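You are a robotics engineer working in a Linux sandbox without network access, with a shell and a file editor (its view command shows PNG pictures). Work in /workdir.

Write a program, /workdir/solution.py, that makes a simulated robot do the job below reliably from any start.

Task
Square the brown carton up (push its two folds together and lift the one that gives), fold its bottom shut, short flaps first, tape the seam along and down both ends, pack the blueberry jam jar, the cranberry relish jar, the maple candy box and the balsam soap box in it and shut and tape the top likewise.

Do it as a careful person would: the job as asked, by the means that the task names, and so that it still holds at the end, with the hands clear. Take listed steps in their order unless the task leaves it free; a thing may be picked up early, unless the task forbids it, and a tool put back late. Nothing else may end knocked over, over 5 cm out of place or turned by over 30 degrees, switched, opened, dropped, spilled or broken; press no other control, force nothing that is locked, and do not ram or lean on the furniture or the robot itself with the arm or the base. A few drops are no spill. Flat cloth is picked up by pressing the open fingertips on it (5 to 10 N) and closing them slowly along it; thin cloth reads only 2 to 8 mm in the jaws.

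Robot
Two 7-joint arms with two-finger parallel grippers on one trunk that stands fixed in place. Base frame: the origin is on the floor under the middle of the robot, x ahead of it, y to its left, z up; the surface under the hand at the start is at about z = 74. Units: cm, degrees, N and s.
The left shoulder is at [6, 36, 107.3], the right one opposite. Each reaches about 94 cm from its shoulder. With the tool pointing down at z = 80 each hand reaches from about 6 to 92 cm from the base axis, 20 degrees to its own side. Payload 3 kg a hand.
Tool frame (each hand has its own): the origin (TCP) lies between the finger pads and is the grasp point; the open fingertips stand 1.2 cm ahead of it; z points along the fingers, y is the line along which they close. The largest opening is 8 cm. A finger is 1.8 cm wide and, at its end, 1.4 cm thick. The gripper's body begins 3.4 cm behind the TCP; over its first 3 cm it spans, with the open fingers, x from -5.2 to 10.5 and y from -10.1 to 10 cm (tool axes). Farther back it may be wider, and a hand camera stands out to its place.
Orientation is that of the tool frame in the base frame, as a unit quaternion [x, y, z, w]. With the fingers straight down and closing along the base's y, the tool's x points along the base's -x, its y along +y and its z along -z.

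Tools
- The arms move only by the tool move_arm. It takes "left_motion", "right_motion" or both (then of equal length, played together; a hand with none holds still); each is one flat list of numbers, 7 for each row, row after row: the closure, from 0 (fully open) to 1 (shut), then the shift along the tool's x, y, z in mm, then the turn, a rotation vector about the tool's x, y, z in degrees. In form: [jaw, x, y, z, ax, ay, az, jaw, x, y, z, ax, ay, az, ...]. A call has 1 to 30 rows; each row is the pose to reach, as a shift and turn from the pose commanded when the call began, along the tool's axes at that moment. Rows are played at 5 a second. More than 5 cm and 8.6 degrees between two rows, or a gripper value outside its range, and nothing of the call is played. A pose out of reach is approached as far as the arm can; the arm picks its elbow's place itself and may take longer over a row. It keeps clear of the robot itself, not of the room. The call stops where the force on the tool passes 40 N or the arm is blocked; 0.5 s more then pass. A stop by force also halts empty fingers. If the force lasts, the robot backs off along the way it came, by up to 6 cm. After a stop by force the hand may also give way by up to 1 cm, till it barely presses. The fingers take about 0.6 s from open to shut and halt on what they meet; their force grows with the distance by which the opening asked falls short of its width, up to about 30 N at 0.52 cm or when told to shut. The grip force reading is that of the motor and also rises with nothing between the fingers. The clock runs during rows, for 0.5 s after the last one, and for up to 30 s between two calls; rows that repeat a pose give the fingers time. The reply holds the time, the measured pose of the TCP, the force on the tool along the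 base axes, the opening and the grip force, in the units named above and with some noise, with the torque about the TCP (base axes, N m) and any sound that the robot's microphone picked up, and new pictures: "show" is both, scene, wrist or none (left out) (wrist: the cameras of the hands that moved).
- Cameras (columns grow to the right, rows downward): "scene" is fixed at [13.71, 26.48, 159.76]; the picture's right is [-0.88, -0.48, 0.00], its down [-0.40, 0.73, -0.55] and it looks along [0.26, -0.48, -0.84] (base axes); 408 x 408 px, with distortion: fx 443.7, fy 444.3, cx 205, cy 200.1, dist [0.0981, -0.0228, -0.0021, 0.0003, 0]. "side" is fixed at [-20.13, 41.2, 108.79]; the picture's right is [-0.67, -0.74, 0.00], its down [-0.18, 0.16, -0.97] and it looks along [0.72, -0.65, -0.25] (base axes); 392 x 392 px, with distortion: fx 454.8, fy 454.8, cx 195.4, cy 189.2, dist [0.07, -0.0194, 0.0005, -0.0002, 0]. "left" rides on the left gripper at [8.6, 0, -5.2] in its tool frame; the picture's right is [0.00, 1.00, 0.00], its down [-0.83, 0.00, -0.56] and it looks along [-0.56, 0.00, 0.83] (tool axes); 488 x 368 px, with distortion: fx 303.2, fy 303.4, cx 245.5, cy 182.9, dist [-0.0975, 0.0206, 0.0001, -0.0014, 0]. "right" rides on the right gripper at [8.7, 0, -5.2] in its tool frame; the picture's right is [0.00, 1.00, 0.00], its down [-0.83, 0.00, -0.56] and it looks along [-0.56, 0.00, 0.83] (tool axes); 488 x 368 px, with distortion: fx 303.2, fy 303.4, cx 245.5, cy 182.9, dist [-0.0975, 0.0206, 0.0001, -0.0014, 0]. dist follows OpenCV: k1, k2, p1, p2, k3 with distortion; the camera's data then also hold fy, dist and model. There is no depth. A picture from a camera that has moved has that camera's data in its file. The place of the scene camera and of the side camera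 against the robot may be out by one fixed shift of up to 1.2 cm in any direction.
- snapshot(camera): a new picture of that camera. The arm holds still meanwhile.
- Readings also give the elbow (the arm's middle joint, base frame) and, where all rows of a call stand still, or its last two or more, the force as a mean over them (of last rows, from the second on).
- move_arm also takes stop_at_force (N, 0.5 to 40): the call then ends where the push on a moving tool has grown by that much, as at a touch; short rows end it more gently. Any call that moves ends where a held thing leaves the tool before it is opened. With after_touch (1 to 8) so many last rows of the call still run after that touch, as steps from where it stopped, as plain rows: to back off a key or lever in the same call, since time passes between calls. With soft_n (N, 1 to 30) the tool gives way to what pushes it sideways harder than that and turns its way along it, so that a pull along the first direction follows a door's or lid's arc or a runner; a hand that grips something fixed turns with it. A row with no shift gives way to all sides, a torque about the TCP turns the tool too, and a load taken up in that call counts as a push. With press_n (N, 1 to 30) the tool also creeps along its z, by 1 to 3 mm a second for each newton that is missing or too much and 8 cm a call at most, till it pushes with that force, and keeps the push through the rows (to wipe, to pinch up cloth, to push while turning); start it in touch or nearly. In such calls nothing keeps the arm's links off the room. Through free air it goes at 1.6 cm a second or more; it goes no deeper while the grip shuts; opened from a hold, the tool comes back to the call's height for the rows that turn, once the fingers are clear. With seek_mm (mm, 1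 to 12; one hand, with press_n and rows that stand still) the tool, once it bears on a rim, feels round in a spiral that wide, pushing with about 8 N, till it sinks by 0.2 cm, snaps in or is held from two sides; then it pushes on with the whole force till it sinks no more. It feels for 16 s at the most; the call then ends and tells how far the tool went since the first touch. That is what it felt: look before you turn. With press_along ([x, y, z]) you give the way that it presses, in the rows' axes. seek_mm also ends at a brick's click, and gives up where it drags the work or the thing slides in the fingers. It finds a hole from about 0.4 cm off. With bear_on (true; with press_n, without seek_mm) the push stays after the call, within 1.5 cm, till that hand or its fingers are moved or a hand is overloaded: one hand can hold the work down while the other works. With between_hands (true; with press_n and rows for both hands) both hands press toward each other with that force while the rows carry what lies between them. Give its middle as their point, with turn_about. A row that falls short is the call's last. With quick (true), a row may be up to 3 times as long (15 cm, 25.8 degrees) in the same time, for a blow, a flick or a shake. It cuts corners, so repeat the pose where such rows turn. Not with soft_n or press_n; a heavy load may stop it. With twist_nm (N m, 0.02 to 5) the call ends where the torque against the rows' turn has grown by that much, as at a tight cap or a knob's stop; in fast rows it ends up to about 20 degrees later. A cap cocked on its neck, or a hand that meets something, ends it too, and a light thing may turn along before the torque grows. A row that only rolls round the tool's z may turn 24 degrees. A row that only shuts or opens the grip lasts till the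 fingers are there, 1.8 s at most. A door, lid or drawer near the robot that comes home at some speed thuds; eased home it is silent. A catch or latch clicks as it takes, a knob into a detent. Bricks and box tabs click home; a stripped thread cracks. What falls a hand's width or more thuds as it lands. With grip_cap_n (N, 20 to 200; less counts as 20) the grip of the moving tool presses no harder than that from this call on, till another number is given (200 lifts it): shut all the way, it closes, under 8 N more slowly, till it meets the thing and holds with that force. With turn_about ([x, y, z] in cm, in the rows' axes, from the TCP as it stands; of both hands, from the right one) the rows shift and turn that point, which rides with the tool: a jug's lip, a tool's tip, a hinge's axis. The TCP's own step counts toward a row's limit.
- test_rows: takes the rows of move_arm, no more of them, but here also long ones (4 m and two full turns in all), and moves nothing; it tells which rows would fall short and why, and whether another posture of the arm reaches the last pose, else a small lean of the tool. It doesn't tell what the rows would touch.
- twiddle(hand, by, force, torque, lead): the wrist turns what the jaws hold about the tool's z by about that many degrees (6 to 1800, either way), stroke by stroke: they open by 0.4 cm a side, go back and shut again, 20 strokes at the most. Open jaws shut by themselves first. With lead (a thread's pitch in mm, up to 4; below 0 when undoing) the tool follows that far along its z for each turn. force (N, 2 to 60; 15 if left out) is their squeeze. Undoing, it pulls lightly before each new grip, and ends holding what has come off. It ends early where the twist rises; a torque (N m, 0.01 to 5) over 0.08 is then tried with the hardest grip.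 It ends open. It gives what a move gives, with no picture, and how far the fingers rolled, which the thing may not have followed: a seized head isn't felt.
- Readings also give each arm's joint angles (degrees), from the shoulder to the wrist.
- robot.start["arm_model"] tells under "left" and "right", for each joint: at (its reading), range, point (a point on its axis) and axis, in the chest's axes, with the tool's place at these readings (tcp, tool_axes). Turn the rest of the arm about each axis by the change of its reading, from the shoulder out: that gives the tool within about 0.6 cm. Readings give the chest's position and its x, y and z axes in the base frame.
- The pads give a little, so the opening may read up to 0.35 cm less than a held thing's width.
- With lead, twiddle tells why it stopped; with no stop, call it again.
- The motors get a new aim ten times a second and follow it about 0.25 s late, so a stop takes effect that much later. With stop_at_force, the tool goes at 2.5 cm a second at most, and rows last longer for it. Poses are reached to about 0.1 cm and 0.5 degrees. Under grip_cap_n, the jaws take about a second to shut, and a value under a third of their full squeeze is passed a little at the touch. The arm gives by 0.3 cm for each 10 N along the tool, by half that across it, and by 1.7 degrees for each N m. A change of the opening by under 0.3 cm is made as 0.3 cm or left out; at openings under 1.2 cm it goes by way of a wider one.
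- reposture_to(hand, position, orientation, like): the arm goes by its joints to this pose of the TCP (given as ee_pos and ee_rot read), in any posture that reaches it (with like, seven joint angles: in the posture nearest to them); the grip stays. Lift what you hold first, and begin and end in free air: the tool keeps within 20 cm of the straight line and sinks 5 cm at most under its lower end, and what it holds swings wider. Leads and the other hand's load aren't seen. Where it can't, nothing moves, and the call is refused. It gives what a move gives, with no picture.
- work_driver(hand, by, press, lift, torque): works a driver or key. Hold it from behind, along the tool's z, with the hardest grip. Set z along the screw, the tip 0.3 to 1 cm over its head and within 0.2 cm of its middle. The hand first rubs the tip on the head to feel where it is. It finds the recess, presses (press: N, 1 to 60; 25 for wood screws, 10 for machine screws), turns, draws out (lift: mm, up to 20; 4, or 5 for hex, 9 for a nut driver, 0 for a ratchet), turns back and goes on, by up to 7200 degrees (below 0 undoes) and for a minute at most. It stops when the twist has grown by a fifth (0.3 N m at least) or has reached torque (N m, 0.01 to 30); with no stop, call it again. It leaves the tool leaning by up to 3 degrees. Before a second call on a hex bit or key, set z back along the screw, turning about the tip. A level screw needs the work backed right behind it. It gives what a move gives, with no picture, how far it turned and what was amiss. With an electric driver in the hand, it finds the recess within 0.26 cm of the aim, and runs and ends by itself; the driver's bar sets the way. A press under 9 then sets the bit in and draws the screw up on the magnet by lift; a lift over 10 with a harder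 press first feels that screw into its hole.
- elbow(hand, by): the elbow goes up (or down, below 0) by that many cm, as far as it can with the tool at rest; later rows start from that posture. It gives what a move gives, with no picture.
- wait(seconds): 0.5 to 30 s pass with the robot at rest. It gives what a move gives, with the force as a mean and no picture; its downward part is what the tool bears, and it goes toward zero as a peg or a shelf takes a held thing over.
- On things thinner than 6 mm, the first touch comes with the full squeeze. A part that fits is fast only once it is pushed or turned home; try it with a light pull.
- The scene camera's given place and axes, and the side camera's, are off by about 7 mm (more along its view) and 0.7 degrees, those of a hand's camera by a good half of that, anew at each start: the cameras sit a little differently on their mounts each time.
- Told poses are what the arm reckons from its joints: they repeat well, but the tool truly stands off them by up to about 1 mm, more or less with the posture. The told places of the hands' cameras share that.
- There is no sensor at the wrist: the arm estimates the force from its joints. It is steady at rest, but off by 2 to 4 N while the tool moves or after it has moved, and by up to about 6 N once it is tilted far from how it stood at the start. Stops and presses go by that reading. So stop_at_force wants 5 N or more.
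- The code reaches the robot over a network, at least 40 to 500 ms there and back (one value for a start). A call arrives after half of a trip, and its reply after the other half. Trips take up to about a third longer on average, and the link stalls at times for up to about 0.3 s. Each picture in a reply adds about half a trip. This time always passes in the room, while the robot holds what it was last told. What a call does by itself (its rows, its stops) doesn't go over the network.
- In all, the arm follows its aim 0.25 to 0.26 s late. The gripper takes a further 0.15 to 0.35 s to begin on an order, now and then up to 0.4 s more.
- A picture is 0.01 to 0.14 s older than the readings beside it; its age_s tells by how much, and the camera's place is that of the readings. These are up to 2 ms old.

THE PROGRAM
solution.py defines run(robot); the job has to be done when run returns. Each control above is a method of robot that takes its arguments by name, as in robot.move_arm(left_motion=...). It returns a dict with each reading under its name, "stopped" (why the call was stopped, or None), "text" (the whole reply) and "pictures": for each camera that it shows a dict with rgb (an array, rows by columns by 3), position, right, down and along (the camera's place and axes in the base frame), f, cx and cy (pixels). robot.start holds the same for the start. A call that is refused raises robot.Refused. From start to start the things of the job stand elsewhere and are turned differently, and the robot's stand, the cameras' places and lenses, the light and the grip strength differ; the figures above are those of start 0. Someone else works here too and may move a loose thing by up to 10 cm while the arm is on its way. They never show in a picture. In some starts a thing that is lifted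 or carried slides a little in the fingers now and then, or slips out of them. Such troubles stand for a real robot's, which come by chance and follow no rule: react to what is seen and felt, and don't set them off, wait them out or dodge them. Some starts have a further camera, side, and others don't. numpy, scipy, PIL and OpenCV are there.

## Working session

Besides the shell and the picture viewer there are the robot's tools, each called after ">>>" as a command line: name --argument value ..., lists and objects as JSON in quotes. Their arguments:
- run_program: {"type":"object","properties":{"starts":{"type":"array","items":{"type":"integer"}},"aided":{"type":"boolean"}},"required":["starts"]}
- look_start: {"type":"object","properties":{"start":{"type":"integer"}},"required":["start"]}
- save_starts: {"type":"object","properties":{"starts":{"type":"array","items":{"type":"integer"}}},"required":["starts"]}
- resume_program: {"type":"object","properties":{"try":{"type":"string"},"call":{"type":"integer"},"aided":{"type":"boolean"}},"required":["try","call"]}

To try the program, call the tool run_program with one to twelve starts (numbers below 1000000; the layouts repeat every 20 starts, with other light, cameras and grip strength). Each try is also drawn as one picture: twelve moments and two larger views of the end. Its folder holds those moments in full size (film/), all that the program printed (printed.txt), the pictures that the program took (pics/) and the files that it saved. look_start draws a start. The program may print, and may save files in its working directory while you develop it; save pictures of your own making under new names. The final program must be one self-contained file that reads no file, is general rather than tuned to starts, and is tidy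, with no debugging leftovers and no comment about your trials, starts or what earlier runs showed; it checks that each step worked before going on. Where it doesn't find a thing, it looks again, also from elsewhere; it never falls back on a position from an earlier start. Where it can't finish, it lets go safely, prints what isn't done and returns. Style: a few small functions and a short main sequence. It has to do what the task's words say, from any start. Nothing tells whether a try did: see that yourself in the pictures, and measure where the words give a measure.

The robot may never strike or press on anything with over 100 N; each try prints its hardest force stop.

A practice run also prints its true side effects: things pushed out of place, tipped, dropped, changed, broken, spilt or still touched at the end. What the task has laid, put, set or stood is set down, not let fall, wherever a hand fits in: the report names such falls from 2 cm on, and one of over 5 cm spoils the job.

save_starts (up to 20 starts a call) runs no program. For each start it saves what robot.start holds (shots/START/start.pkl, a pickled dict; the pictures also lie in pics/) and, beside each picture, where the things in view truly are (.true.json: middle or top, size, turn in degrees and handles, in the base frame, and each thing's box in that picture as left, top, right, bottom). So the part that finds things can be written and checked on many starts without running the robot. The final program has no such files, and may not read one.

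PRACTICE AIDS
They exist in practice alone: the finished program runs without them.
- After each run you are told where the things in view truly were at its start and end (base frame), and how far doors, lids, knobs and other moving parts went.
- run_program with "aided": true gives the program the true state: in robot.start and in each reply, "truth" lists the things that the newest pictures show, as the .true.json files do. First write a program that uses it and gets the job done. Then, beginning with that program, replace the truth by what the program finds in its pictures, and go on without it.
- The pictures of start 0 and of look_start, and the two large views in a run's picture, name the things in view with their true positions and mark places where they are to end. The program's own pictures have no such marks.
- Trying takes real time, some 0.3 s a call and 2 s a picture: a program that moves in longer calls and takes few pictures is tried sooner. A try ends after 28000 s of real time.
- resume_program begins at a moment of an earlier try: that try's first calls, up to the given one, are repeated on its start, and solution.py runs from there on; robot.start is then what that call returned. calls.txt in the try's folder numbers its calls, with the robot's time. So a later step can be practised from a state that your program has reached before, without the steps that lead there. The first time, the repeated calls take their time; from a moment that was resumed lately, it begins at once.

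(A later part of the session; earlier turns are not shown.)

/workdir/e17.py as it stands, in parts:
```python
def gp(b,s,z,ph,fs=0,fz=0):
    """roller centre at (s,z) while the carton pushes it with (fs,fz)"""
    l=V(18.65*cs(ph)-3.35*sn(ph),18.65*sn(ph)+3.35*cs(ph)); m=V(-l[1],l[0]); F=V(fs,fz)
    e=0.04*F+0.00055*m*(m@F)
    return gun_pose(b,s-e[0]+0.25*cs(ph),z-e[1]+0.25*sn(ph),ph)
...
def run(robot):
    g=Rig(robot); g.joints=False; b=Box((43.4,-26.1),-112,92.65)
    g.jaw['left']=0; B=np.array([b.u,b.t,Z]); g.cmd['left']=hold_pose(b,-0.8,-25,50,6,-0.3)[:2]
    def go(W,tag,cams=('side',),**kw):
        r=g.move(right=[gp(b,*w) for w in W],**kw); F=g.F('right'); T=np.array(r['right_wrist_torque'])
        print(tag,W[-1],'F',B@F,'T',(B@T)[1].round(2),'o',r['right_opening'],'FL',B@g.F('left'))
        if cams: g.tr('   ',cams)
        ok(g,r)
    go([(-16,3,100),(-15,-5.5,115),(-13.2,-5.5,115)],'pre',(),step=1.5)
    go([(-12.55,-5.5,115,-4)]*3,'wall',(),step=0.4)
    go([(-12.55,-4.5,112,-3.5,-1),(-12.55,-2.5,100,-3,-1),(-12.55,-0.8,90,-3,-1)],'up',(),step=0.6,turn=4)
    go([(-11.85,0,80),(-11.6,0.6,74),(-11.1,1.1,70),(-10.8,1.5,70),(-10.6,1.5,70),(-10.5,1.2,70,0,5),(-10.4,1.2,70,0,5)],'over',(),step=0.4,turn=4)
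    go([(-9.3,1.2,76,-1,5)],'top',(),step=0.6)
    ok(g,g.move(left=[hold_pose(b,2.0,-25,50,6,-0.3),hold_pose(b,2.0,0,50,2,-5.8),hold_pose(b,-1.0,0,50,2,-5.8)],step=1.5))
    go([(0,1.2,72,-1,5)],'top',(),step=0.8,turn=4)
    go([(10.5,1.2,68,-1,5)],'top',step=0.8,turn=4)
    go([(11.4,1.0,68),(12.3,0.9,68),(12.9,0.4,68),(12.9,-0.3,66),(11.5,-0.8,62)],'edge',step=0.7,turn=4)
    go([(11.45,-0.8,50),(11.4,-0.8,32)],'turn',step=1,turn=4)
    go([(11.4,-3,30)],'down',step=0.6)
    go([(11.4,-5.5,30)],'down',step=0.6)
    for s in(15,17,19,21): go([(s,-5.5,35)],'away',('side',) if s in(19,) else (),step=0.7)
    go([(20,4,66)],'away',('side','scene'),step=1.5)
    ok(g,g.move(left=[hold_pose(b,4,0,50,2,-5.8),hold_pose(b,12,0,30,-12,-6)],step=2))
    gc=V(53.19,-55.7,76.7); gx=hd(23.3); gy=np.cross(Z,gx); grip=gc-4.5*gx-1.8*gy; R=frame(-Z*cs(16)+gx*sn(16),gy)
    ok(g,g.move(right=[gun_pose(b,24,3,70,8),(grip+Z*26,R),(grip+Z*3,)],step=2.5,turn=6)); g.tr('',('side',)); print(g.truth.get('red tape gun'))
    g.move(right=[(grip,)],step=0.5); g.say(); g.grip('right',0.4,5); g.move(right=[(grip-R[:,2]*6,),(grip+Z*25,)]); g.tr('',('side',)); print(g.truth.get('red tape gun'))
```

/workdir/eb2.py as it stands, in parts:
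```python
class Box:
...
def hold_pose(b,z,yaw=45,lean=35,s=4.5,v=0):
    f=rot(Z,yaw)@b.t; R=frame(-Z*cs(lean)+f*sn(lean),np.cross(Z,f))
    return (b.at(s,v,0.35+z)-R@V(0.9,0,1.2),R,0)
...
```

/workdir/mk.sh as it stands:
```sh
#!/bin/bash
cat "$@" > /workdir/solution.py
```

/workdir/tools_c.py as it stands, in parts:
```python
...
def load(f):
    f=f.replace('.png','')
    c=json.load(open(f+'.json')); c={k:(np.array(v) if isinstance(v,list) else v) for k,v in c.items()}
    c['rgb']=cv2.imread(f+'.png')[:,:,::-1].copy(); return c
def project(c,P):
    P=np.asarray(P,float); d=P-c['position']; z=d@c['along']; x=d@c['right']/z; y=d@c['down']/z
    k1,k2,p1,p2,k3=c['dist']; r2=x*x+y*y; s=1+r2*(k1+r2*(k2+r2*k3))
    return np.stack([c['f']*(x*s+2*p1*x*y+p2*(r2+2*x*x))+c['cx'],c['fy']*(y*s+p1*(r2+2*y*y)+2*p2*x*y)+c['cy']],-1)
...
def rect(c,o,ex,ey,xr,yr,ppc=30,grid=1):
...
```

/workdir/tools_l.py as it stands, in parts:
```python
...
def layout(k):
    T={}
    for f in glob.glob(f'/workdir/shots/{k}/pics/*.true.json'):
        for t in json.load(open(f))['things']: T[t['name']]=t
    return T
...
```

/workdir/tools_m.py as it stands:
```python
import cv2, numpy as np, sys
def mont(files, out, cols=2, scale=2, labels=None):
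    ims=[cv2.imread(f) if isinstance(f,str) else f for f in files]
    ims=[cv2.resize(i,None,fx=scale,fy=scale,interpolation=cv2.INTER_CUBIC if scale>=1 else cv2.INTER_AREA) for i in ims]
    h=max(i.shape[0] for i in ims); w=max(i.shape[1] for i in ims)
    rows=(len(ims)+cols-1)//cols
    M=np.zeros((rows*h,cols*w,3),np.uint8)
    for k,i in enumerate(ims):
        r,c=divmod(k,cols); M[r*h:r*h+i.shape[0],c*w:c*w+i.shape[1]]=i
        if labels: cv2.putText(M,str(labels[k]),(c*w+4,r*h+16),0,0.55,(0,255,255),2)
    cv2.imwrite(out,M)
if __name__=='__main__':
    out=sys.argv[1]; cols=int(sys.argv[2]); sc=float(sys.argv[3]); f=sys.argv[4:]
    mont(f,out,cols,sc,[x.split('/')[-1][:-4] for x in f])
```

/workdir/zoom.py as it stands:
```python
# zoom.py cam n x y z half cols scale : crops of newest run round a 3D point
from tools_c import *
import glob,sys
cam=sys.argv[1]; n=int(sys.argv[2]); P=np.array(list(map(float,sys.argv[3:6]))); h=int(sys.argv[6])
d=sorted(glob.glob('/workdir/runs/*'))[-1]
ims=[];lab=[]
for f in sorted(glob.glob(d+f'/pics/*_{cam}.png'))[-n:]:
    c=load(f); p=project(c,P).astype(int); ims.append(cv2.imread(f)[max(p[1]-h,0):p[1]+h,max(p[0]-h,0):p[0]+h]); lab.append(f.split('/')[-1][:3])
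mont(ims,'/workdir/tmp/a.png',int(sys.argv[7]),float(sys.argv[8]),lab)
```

>>> resume_program --try "030_start14" --call 60 --aided true

```text
start 14: the program ran to its end; ended at 201 s after 32 calls; force stops 0; side effects: none; picture: runs/034_start14/film.png
truly, at the start (base frame, cm): brown carton middle [47.6, -17.6, 74.2], turned -94.0 degrees; blueberry jam jar middle [63.4, 6.1, 76.8], turned 159.0 degrees; brown carton inside top [42.7, -17.3, 81.8], turned -94.0 degrees; cranberry relish jar middle [64.2, 14.7, 76.8], turned -90.0 degrees; maple candy box middle [42.0, 3.3, 75.5], turned -137.0 degrees; balsam soap box middle [44.9, 17.2, 75.5], turned -153.0 degrees; brown carton back wall middle [46.5, -32.6, 75.1], turned to 178.0 degrees (shut 90.0, open 0.0); brown carton back bottom flap middle [37.1, -31.9, 75.1], turned to 0.0 degrees (shut 90.0, open 0.0); brown carton right wall middle [46.2, -36.1, 74.4], turned to 2.0 degrees (shut 90.0, open 0.0); brown carton back top flap middle [55.8, -33.3, 75.1], turned to 0.0 degrees (shut 90.0, open 0.0); brown carton right bottom flap middle [37.2, -35.4, 74.4], turned to -0.0 degrees (shut 90.0, open 0.0); brown carton left wall middle [47.9, -14.1, 74.8], turned to 2.0 degrees (shut 90.0, open 0.0); brown carton front bottom flap middle [38.3, -16.9, 74.2], turned to 0.0 degrees (shut 90.0, open 0.0); brown carton left bottom flap middle [38.9, -13.4, 74.8], turned to 0.0 degrees (shut 90.0, open 0.0); brown carton right top flap middle [55.2, -36.8, 74.4], turned to -0.0 degrees (shut 90.0, open 0.0); brown carton front top flap middle [57.0, -18.3, 74.2], turned to 0.0 degrees (shut 90.0, open 0.0)
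truly, at the end (base frame, cm): brown carton middle [36.4, -23.3, 87.1], turned -112.0 degrees; blueberry jam jar middle [63.4, 6.1, 76.8], turned 159.0 degrees; brown carton inside top [43.5, -26.1, 92.1], turned -112.0 degrees; cranberry relish jar middle [64.2, 14.7, 76.8], turned -90.0 degrees; maple candy box middle [42.0, 3.3, 75.5], turned -137.0 degrees; balsam soap box middle [44.9, 17.2, 75.5], turned -153.0 degrees; brown carton left bottom flap middle [46.2, -19.3, 92.3], turned to 90.0 degrees (shut 90.0, open 0.0); brown carton front bottom flap middle [39.9, -24.7, 92.7], turned to 90.3 degrees (shut 90.0, open 0.0); brown carton left wall middle [47.6, -15.8, 87.1], turned to 89.4 degrees (shut 90.0, open 0.0); brown carton back bottom flap middle [47.1, -27.7, 92.7], turned to 90.3 degrees (shut 90.0, open 0.0); brown carton right bottom flap middle [40.8, -33.1, 92.3], turned to 90.2 degrees (shut 90.0, open 0.0); red tape gun middle [53.6, -55.5, 76.9], turned 23.0 degrees; brown carton back wall middle [50.6, -29.1, 87.1], turned to 90.6 degrees (shut 90.0, open 0.0); brown carton right wall middle [39.4, -36.6, 87.1], turned to 89.4 degrees (shut 90.0, open 0.0); brown carton left top flap middle [47.6, -15.8, 78.2], turned to 0.0 degrees (shut 90.0, open 0.0); brown carton front top flap middle [36.5, -23.4, 77.8], turned to 1.8 degrees (shut 90.0, open 0.0)
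truly, parts that move: brown carton back wall turns from 90 (shut) to 0 (open) degrees: 178 at the start, 90.6 to 178 on the way, 90.6 at the end; brown carton back bottom flap turns from 90 (shut) to 0 (open) degrees: 0 at the start, 0 to 90.4 on the way, 90.3 at the end; brown carton right wall turns from 90 (shut) to 0 (open) degrees: 2 at the start, 2 to 89.4 on the way, 89.4 at the end; brown carton back top flap turns from 90 (shut) to 0 (open) degrees: 0 at the start, 0 to 0 on the way, 0 at the end; brown carton right bottom flap turns from 90 (shut) to 0 (open) degrees: -0 at the start, -0 to 90.4 on the way, 90.2 at the end; brown carton left wall turns from 90 (shut) to 0 (open) degrees: 2 at the start, 2 to 89.4 on the way, 89.4 at the end; brown carton front bottom flap turns from 90 (shut) to 0 (open) degrees: 0 at the start, 0 to 90.3 on the way, 90.3 at the end; brown carton left bottom flap turns from 90 (shut) to 0 (open) degrees: 0 at the start, 0 to 90.4 on the way, 90 at the end
 babo=90 bawa=91 frbo=90 frto=2 lebo=90 lewa=89 ribo=90 rito=-0 riwa=89 ([36.4, -23.3, 87.1], -112.0, 90) ([43.5, -26.1, 92.1], -112.0)
edge (11.5, -0.8, 62) F [ 4.81 -1.51 -7.3 ] T -0.79 o 2.24 FL [ 1.76  0.17 18.7 ]
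    babo=90 bawa=91 frbo=90 frto=2 lebo=90 lewa=89 ribo=90 rito=-0 riwa=89 ([36.4, -23.3, 87.1], -112.0, 90) ([43.5, -26.1, 92.1], -112.0)
turn (11.4, -0.8, 32) F [ 2.23 -1.25 -5.7 ] T -0.55 o 2.33 FL [ 2.68 -0.75 19.9 ]
    babo=90 bawa=91 frbo=90 frto=2 lebo=90 lewa=89 ribo=90 rito=-0 riwa=89 ([36.4, -23.3, 87.1], -112.0, 90) ([43.5, -26.1, 92.1], -112.0)
down (11.4, -3, 30) F [ 3.48 -1.94 -7.1 ] T -0.45 o 2.33 FL [ 2.06 -0.57 20.1 ]
    babo=90 bawa=91 frbo=90 frto=2 lebo=90 lewa=89 ribo=90 rito=-0 riwa=89 ([36.4, -23.3, 87.1], -112.0, 90) ([43.5, -26.1, 92.1], -112.0)
down (11.4, -5.5, 30) F [ 5.6  -2.38 -6.8 ] T -0.63 o 2.33 FL [ 1.84 -0.55 19.9 ]
    babo=90 bawa=91 frbo=90 frto=2 lebo=90 lewa=89 ribo=90 rito=-0 riwa=89 ([36.4, -23.3, 87.1], -112.0, 90) ([43.5, -26.1, 92.1], -112.0)
away (15, -5.5, 35) F [ 0.23 -1.09 -7.1 ] T -0.29 o 2.33 FL [ 1.84 -0.55 19.8 ]
away (17, -5.5, 35) F [ 1.75 -1.13 -6.3 ] T -0.33 o 2.33 FL [ 1.84 -0.55 20.  ]
TEXT ['heard: snap']
away (19, -5.5, 35) F [-0.76 -0.52 -7.1 ] T -0.12 o 2.33 FL [ 1.84 -0.55 19.6 ]
    babo=90 bawa=91 frbo=90 frto=2 lebo=90 lewa=89 ribo=90 rito=-0 riwa=89 ([36.4, -23.3, 87.1], -112.0, 90) ([43.5, -26.1, 92.1], -112.0)
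away (21, -5.5, 35) F [ 0.49 -2.28 -8.3 ] T -0.11 o 2.33 FL [ 1.91  0.34 19.3 ]
away (20, 4, 66) F [ 2.09 -1.96 -6.8 ] T -0.12 o 2.29 FL [ 1.45  0.69 19.9 ]
    babo=90 bawa=91 frbo=90 frto=2 lebo=90 lewa=89 ribo=90 rito=-0 riwa=89 ([36.4, -23.3, 87.1], -112.0, 90) ([43.5, -26.1, 92.1], -112.0)
 babo=90 bawa=91 frbo=90 lebo=90 leto=0 lewa=89 ribo=90 rito=-0 riwa=89 ([36.4, -23.3, 87.1], -112.0, 90) ([43.5, -26.1, 92.1], -112.0)
{'name': 'red tape gun', 'centre': [53.6, -55.6, 79.5], 'size': [30.7, 12.5, 5.8], 'yaw': 23.0, 'tilt': 4, 'foot_top_z': [75.6, 83.4], 'handles': [[45.7, -60.9, 80.1]]}
 t=194.8 | l [ 43.04 -12.68 106.47] err [ 0.54  0.11 -0.02] 0.5 F[ 0.6 -2.1 -0.4] o8.01 g0.1 | r [ 49.73 -59.17  76.8 ] err [-0.04 -0.04  0.1 ] 0.4 F[-0.5 -2.6 -3.3] o2.2 g24.9
 babo=90 bawa=91 frbo=90 frto=2 lebo=90 leto=0 lewa=89 ribo=90 riwa=89 ([36.4, -23.3, 87.1], -112.0, 90) ([43.5, -26.1, 92.1], -112.0)
{'name': 'red tape gun', 'centre': [53.6, -55.5, 76.9], 'size': [30.7, 12.5, 5.8], 'yaw': 23.0, 'tilt': 0, 'foot_top_z': [74.0, 79.8], 'handles': [[45.7, -60.8, 76.9]]}
```

```bash
cd /workdir && tail -3 runs/034_start14/calls.txt; python3 zoom.py side 9 39 -37 90 55 5 3
```

```text
90 197.7 s move_arm
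91 200.3 s move_arm
92 200.5 s snapshot
```

View /workdir/tmp/a.png

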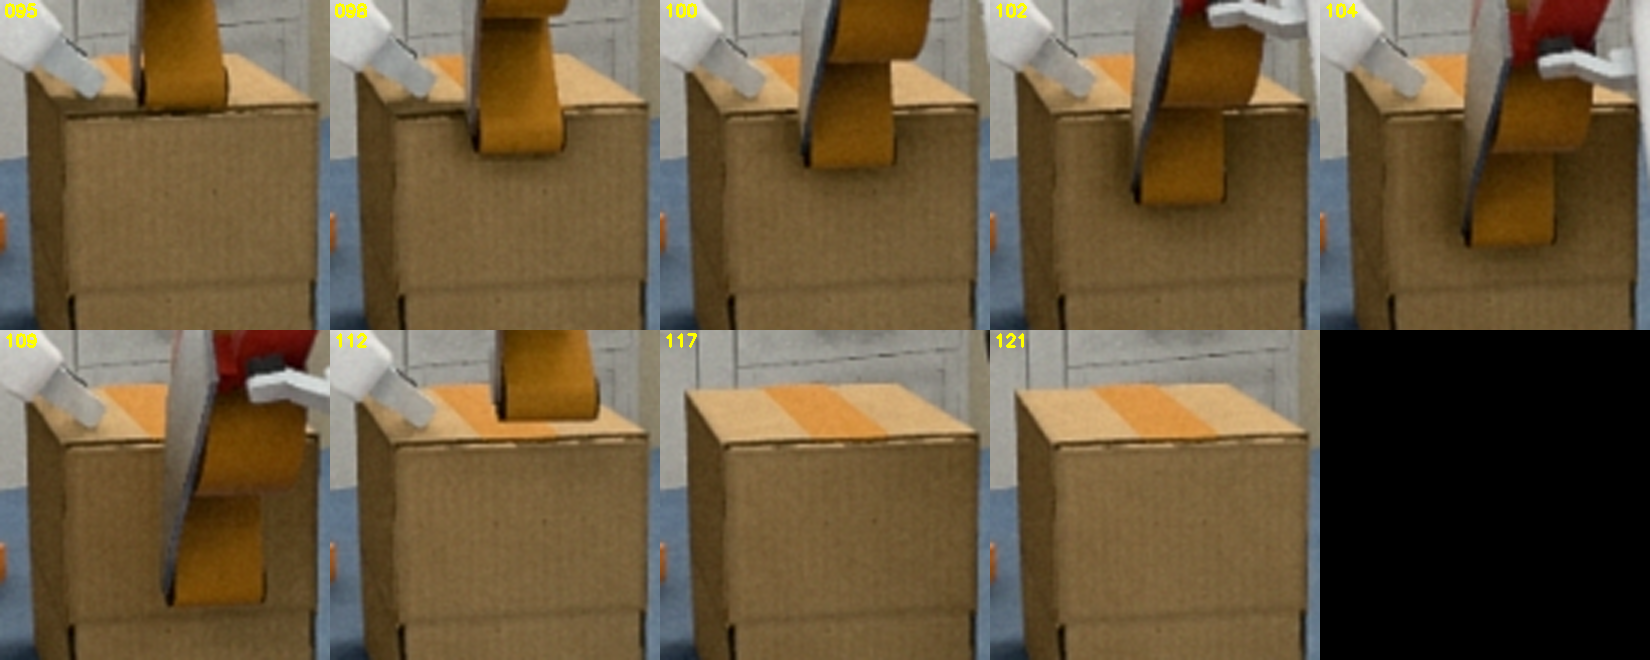

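```bash
cd /workdir
ls runs/002_start5/pics/*.png runs/003_start18/pics/*.png | sed 's/.*runs.//' | tr '\n' ' '; python3 tools_m.py tmp/a.png 4 0.8 $(ls runs/003_start18/pics/*right.png | head -8)
```

```text
002_start5/pics/000_left.png 002_start5/pics/000_right.png 002_start5/pics/000_scene.png 002_start5/pics/000_side.png 003_start18/pics/000_left.png 003_start18/pics/000_right.png 003_start18/pics/000_scene.png 003_start18/pics/000_side.png 003_start18/pics/001_right.png 003_start18/pics/002_right.png 003_start18/pics/003_right.png 003_start18/pics/005_right.png 003_start18/pics/006_right.png 003_start18/pics/008_right.png 003_start18/pics/009_right.png 003_start18/pics/011_right.png 003_start18/pics/012_right.png 003_start18/pics/014_right.png 003_start18/pics/016_right.png 003_start18/pics/017_right.png 
```

View /workdir/tmp/a.png

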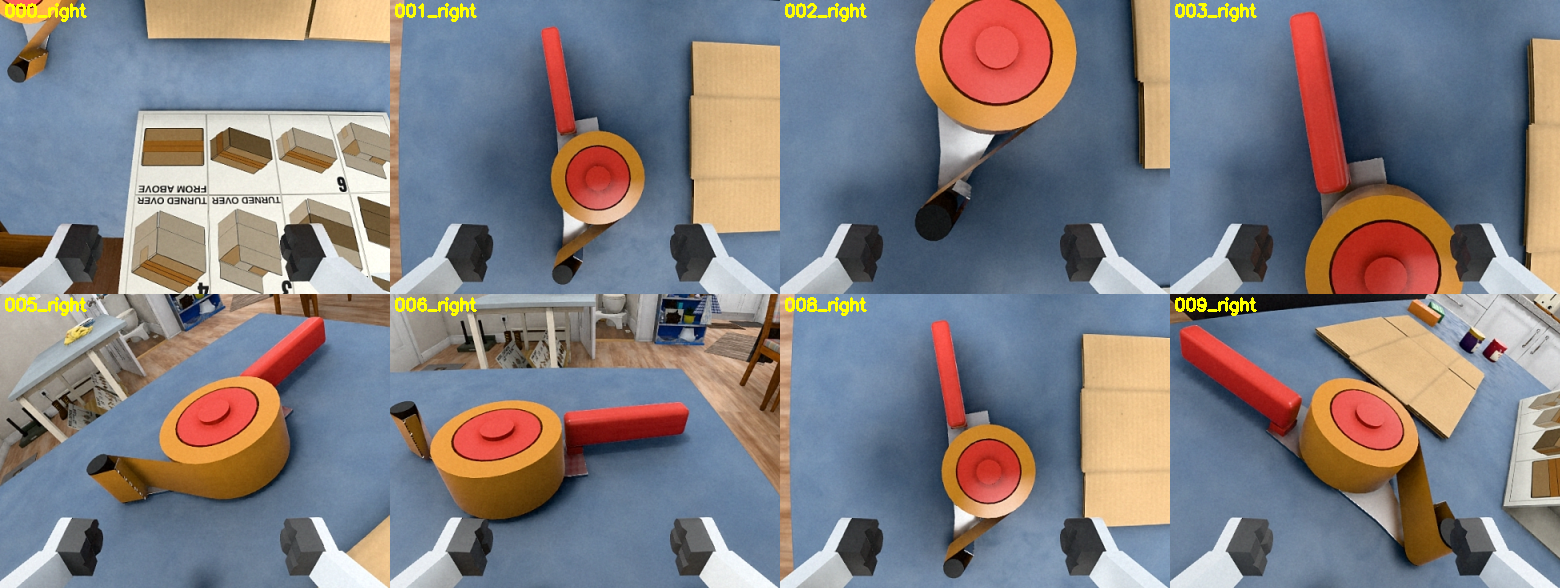

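```bash
cd /workdir && python3 - <<'E'
from tools_c import *
import glob
a=np.radians(10); gx=np.array([np.cos(a),np.sin(a),0]); gy=np.cross([0,0,1],gx)
from tools_l import layout
g=layout(18)['red tape gun']; print(g); o=np.array(g['centre'])
ims=[]
c=load('runs/003_start18/pics/002_right.png')
for z in(79.5,74.4): ims.append(rect(c,[o[0],o[1],z],gx,gy,(7,18),(-8,3),40))
for n in('005','006','011','012','014','016'):
    c=load(f'runs/003_start18/pics/{n}_right.png'); P=o+13.5*gx-4*gy; p=project(c,P).astype(int); d=np.linalg.norm(P-c['position']); h=int(303*5/d)
    im=np.pad(c['rgb'][:,:,::-1],((200,200),(200,200),(0,0)))[p[1]+200-h:p[1]+200+h,p[0]+200-h:p[0]+200+h]
    if im.size: ims.append(cv2.resize(im,(440,440),interpolation=cv2.INTER_CUBIC))
mont(ims,'tmp/a.png',4,1)
E
```

```text
{'name': 'red tape gun', 'centre': [44.5, -54.5, 76.9], 'size': [30.7, 12.5, 5.8], 'yaw': 10.0, 'tilt': 0, 'foot_top_z': [74.0, 79.8], 'handles': [[35.6, -57.8, 76.9]]}
```

View /workdir/tmp/a.png

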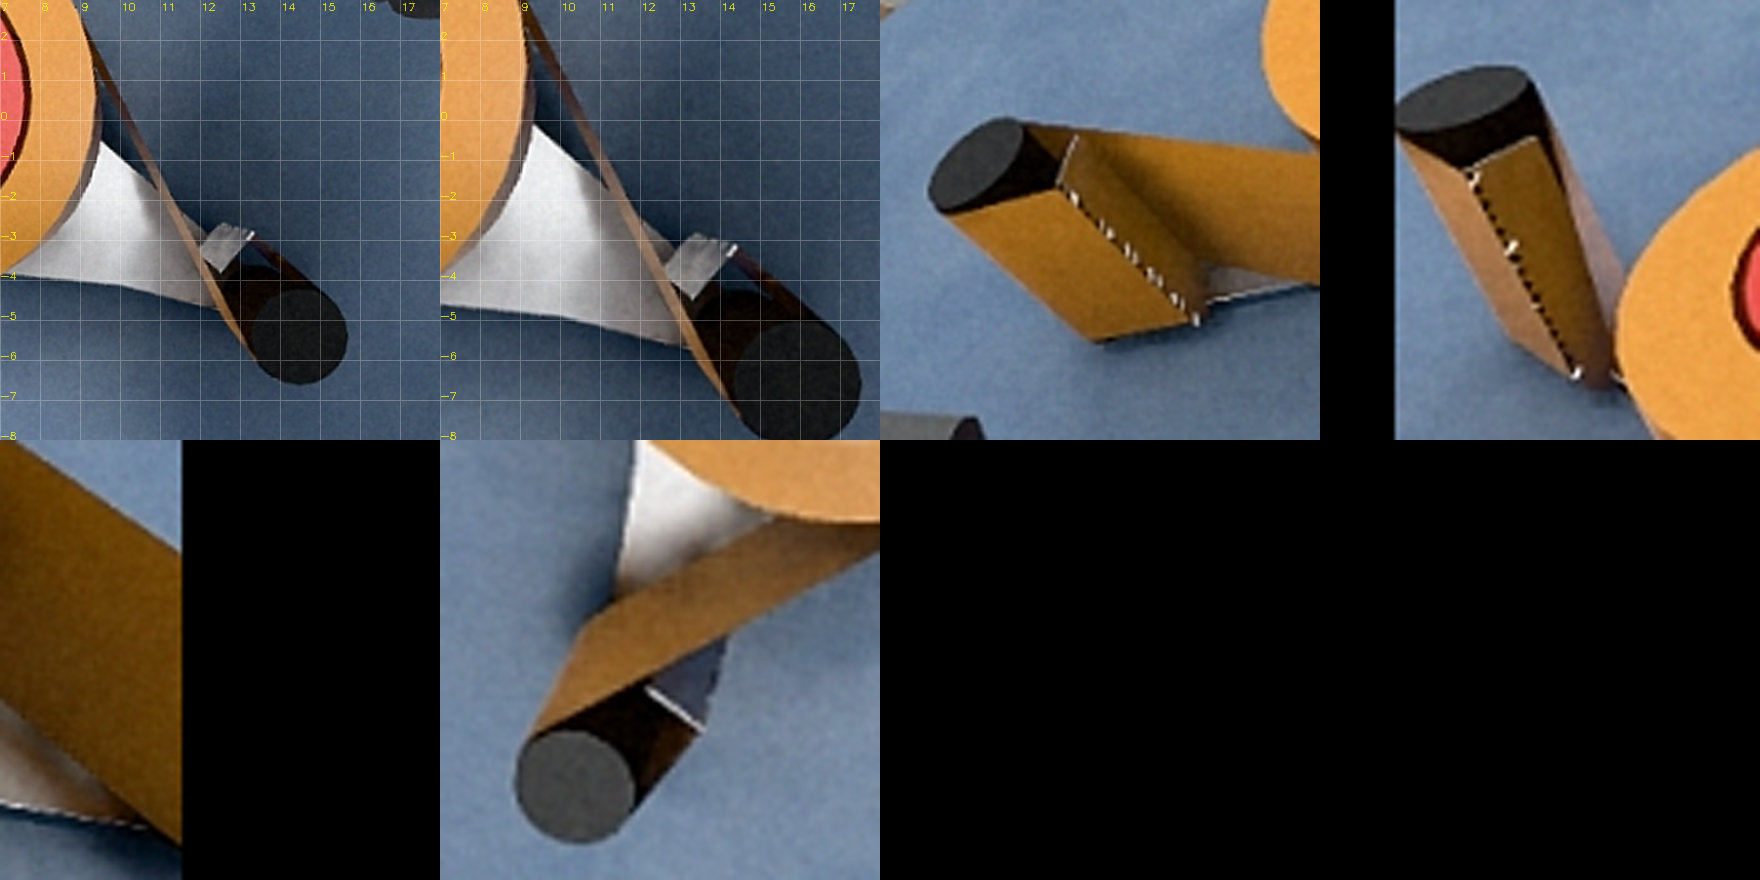

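```bash
cd /workdir && python3 - <<'E'
s=open('/workdir/e17.py').read()
a=s.index("    go([(-16,3,100)")
s=s[:a].replace("g.cmd['left']=hold_pose(b,-0.8,-25,50,6,-0.3)[:2]","g.cmd['left']=hold_pose(b,-1.0,0,50,2,-5.8)[:2]; g.cmd['right']=gp(b,11.4,-0.8,32)[:2]; g.fresh={}")+'''    go([(10.6,-0.6,28)],'press',(),step=0.4)
    go([(10.0,-0.4,25)],'press',(),step=0.4)
    go([(10.0,-2,25)],'down',(),step=0.6)
    go([(10.0,-3.5,25)],'down',(),step=0.6)
    go([(14.5,-3.5,25)],'look',step=0.6)
    go([(12.6,-3.5,12),(11.2,-3.5,12)],'press12',(),step=0.6)
    go([(11.2,-5,12)],'down',(),step=0.6)
    go([(14.5,-5,12)],'look',step=0.6)
    go([(12.6,-5,0),(11.6,-5,0)],'press0',(),step=0.6)
    go([(11.6,-6.5,0)],'down',(),step=0.6)
    go([(15,-6,10),(20,-5,35),(20,4,66)],'away',step=1.5)
'''
open('/workdir/e18.py','w').write(s)
E
./mk.sh lib0.py ebase.py eb2.py e18.py; sed -n 70,75p runs/034_start14/calls.txt
```

```text
70 163.6 s move_arm
71 163.9 s snapshot
72 166.9 s move_arm
73 167.2 s snapshot
74 169.2 s move_arm
75 169.5 s snapshot
```

>>> resume_program --try "034_start14" --call 72 --aided true

```text
start 14: the program ran to its end; ended at 191 s after 14 calls; force stops 0; side effects: gift carton front bottom is still touched; gift gun is still touched; picture: runs/035_start14/film.png
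truly, at the start (base frame, cm): brown carton middle [47.6, -17.6, 74.2], turned -94.0 degrees; blueberry jam jar middle [63.4, 6.1, 76.8], turned 159.0 degrees; brown carton inside top [42.7, -17.3, 81.8], turned -94.0 degrees; cranberry relish jar middle [64.2, 14.7, 76.8], turned -90.0 degrees; maple candy box middle [42.0, 3.3, 75.5], turned -137.0 degrees; balsam soap box middle [44.9, 17.2, 75.5], turned -153.0 degrees; brown carton back wall middle [46.5, -32.6, 75.1], turned to 178.0 degrees (shut 90.0, open 0.0); brown carton back bottom flap middle [37.1, -31.9, 75.1], turned to 0.0 degrees (shut 90.0, open 0.0); brown carton right wall middle [46.2, -36.1, 74.4], turned to 2.0 degrees (shut 90.0, open 0.0); brown carton back top flap middle [55.8, -33.3, 75.1], turned to 0.0 degrees (shut 90.0, open 0.0); brown carton right bottom flap middle [37.2, -35.4, 74.4], turned to -0.0 degrees (shut 90.0, open 0.0); brown carton left wall middle [47.9, -14.1, 74.8], turned to 2.0 degrees (shut 90.0, open 0.0); brown carton front bottom flap middle [38.3, -16.9, 74.2], turned to 0.0 degrees (shut 90.0, open 0.0); brown carton left bottom flap middle [38.9, -13.4, 74.8], turned to 0.0 degrees (shut 90.0, open 0.0); brown carton right top flap middle [55.2, -36.8, 74.4], turned to -0.0 degrees (shut 90.0, open 0.0); brown carton front top flap middle [57.0, -18.3, 74.2], turned to 0.0 degrees (shut 90.0, open 0.0)
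truly, at the end (base frame, cm): brown carton middle [36.4, -23.3, 87.1], turned -112.0 degrees; blueberry jam jar middle [63.4, 6.1, 76.8], turned 159.0 degrees; brown carton inside top [43.5, -26.1, 92.1], turned -112.0 degrees; cranberry relish jar middle [64.2, 14.7, 76.8], turned -90.0 degrees; maple candy box middle [42.0, 3.3, 75.5], turned -137.0 degrees; balsam soap box middle [44.9, 17.2, 75.5], turned -153.0 degrees; brown carton front bottom flap middle [39.9, -24.7, 92.7], turned to 90.3 degrees (shut 90.0, open 0.0); red tape gun middle [35.4, -45.7, 111.3], turned 68.0 degrees; brown carton right bottom flap middle [40.8, -33.0, 92.3], turned to 90.2 degrees (shut 90.0, open 0.0); brown carton back bottom flap middle [47.1, -27.7, 92.7], turned to 90.3 degrees (shut 90.0, open 0.0); brown carton left bottom flap middle [46.2, -19.3, 92.3], turned to 90.2 degrees (shut 90.0, open 0.0); brown carton right wall middle [39.4, -36.6, 87.1], turned to 89.4 degrees (shut 90.0, open 0.0); brown carton back wall middle [50.6, -29.1, 87.1], turned to 90.6 degrees (shut 90.0, open 0.0); brown carton left wall middle [47.6, -15.8, 87.1], turned to 89.4 degrees (shut 90.0, open 0.0); brown carton front top flap middle [36.5, -23.3, 77.8], turned to 1.8 degrees (shut 90.0, open 0.0); brown carton right top flap middle [39.4, -36.6, 78.2], turned to -0.0 degrees (shut 90.0, open 0.0)
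truly, parts that move: brown carton back wall turns from 90 (shut) to 0 (open) degrees: 178 at the start, 90.6 to 178 on the way, 90.6 at the end; brown carton back bottom flap turns from 90 (shut) to 0 (open) degrees: 0 at the start, 0 to 90.4 on the way, 90.3 at the end; brown carton right wall turns from 90 (shut) to 0 (open) degrees: 2 at the start, 2 to 89.4 on the way, 89.4 at the end; brown carton back top flap turns from 90 (shut) to 0 (open) degrees: 0 at the start, 0 to 0 on the way, 0 at the end; brown carton right bottom flap turns from 90 (shut) to 0 (open) degrees: -0 at the start, -0 to 90.4 on the way, 90.2 at the end; brown carton left wall turns from 90 (shut) to 0 (open) degrees: 2 at the start, 2 to 89.4 on the way, 89.4 at the end; brown carton front bottom flap turns from 90 (shut) to 0 (open) degrees: 0 at the start, 0 to 90.3 on the way, 90.3 at the end; brown carton left bottom flap turns from 90 (shut) to 0 (open) degrees: 0 at the start, 0 to 90.4 on the way, 90.2 at the end
TEXT ['heard: rip']
press (10.6, -0.6, 28) F [ 5.77 -2.52 -6.3 ] T -0.86 o 2.46 FL [ 1.47 -0.16 19.  ]
press (10.0, -0.4, 25) F [ 6.47 -2.67 -7.4 ] T -0.92 o 2.57 FL [ 1.37 -0.2  20.  ]
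TEXT ['heard: rip']
down (10.0, -2, 25) F [ 6.34 -1.54 -6.  ] T -0.95 o 2.57 FL [ 1.37 -0.2  19.4 ]
down (10.0, -3.5, 25) F [ 5.24 -1.23 -6.8 ] T -0.86 o 2.57 FL [ 1.47 -0.16 19.3 ]
look (14.5, -3.5, 25) F [ 1.82 -0.77 -6.9 ] T -0.19 o 2.57 FL [ 1.56 -0.12 19.8 ]
    babo=90 bawa=91 frbo=90 frto=2 lebo=90 lewa=89 ribo=90 rito=-0 riwa=89 ([36.4, -23.3, 87.1], -112.0, 90) ([43.5, -26.1, 92.1], -112.0)
press12 (11.2, -3.5, 12) F [ 1.7  -2.87 -7.5 ] T -0.28 o 2.57 FL [ 2.19  0.99 19.4 ]
down (11.2, -5, 12) F [ 1.9  -0.96 -5.4 ] T -0.41 o 2.57 FL [ 2.19  0.99 19.1 ]
look (14.5, -5, 12) F [ 1.4  -2.13 -7.3 ] T -0.18 o 2.57 FL [ 1.2   1.56 19.5 ]
    babo=90 bawa=91 frbo=90 frto=2 lebo=90 lewa=89 ribo=90 rito=-0 riwa=89 ([36.4, -23.3, 87.1], -112.0, 90) ([43.5, -26.1, 92.1], -112.0)
press0 (11.6, -5, 0) F [ 7.53 -1.27 -7.3 ] T -0.46 o 2.57 FL [ 1.17  0.04 18.4 ]
down (11.6, -6.5, 0) F [ 7.53 -2.35 -5.1 ] T -0.48 o 2.57 FL [ 1.08  0.   17.9 ]
TEXT ['heard: snap']
away (20, 4, 66) F [ 0.67 -0.59 -7.9 ] T -0.22 o 2.31 FL [ 2.03 -0.48 17.2 ]
    babo=90 bawa=91 frbo=90 frto=2 lebo=90 lewa=89 ribo=90 rito=-0 riwa=89 ([36.4, -23.3, 87.1], -112.0, 90) ([43.5, -26.1, 92.1], -112.0)
```

```bash
cd /workdir && python3 zoom.py side 3 39 -37 90 55 5 3
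```

```text
(no output)
```

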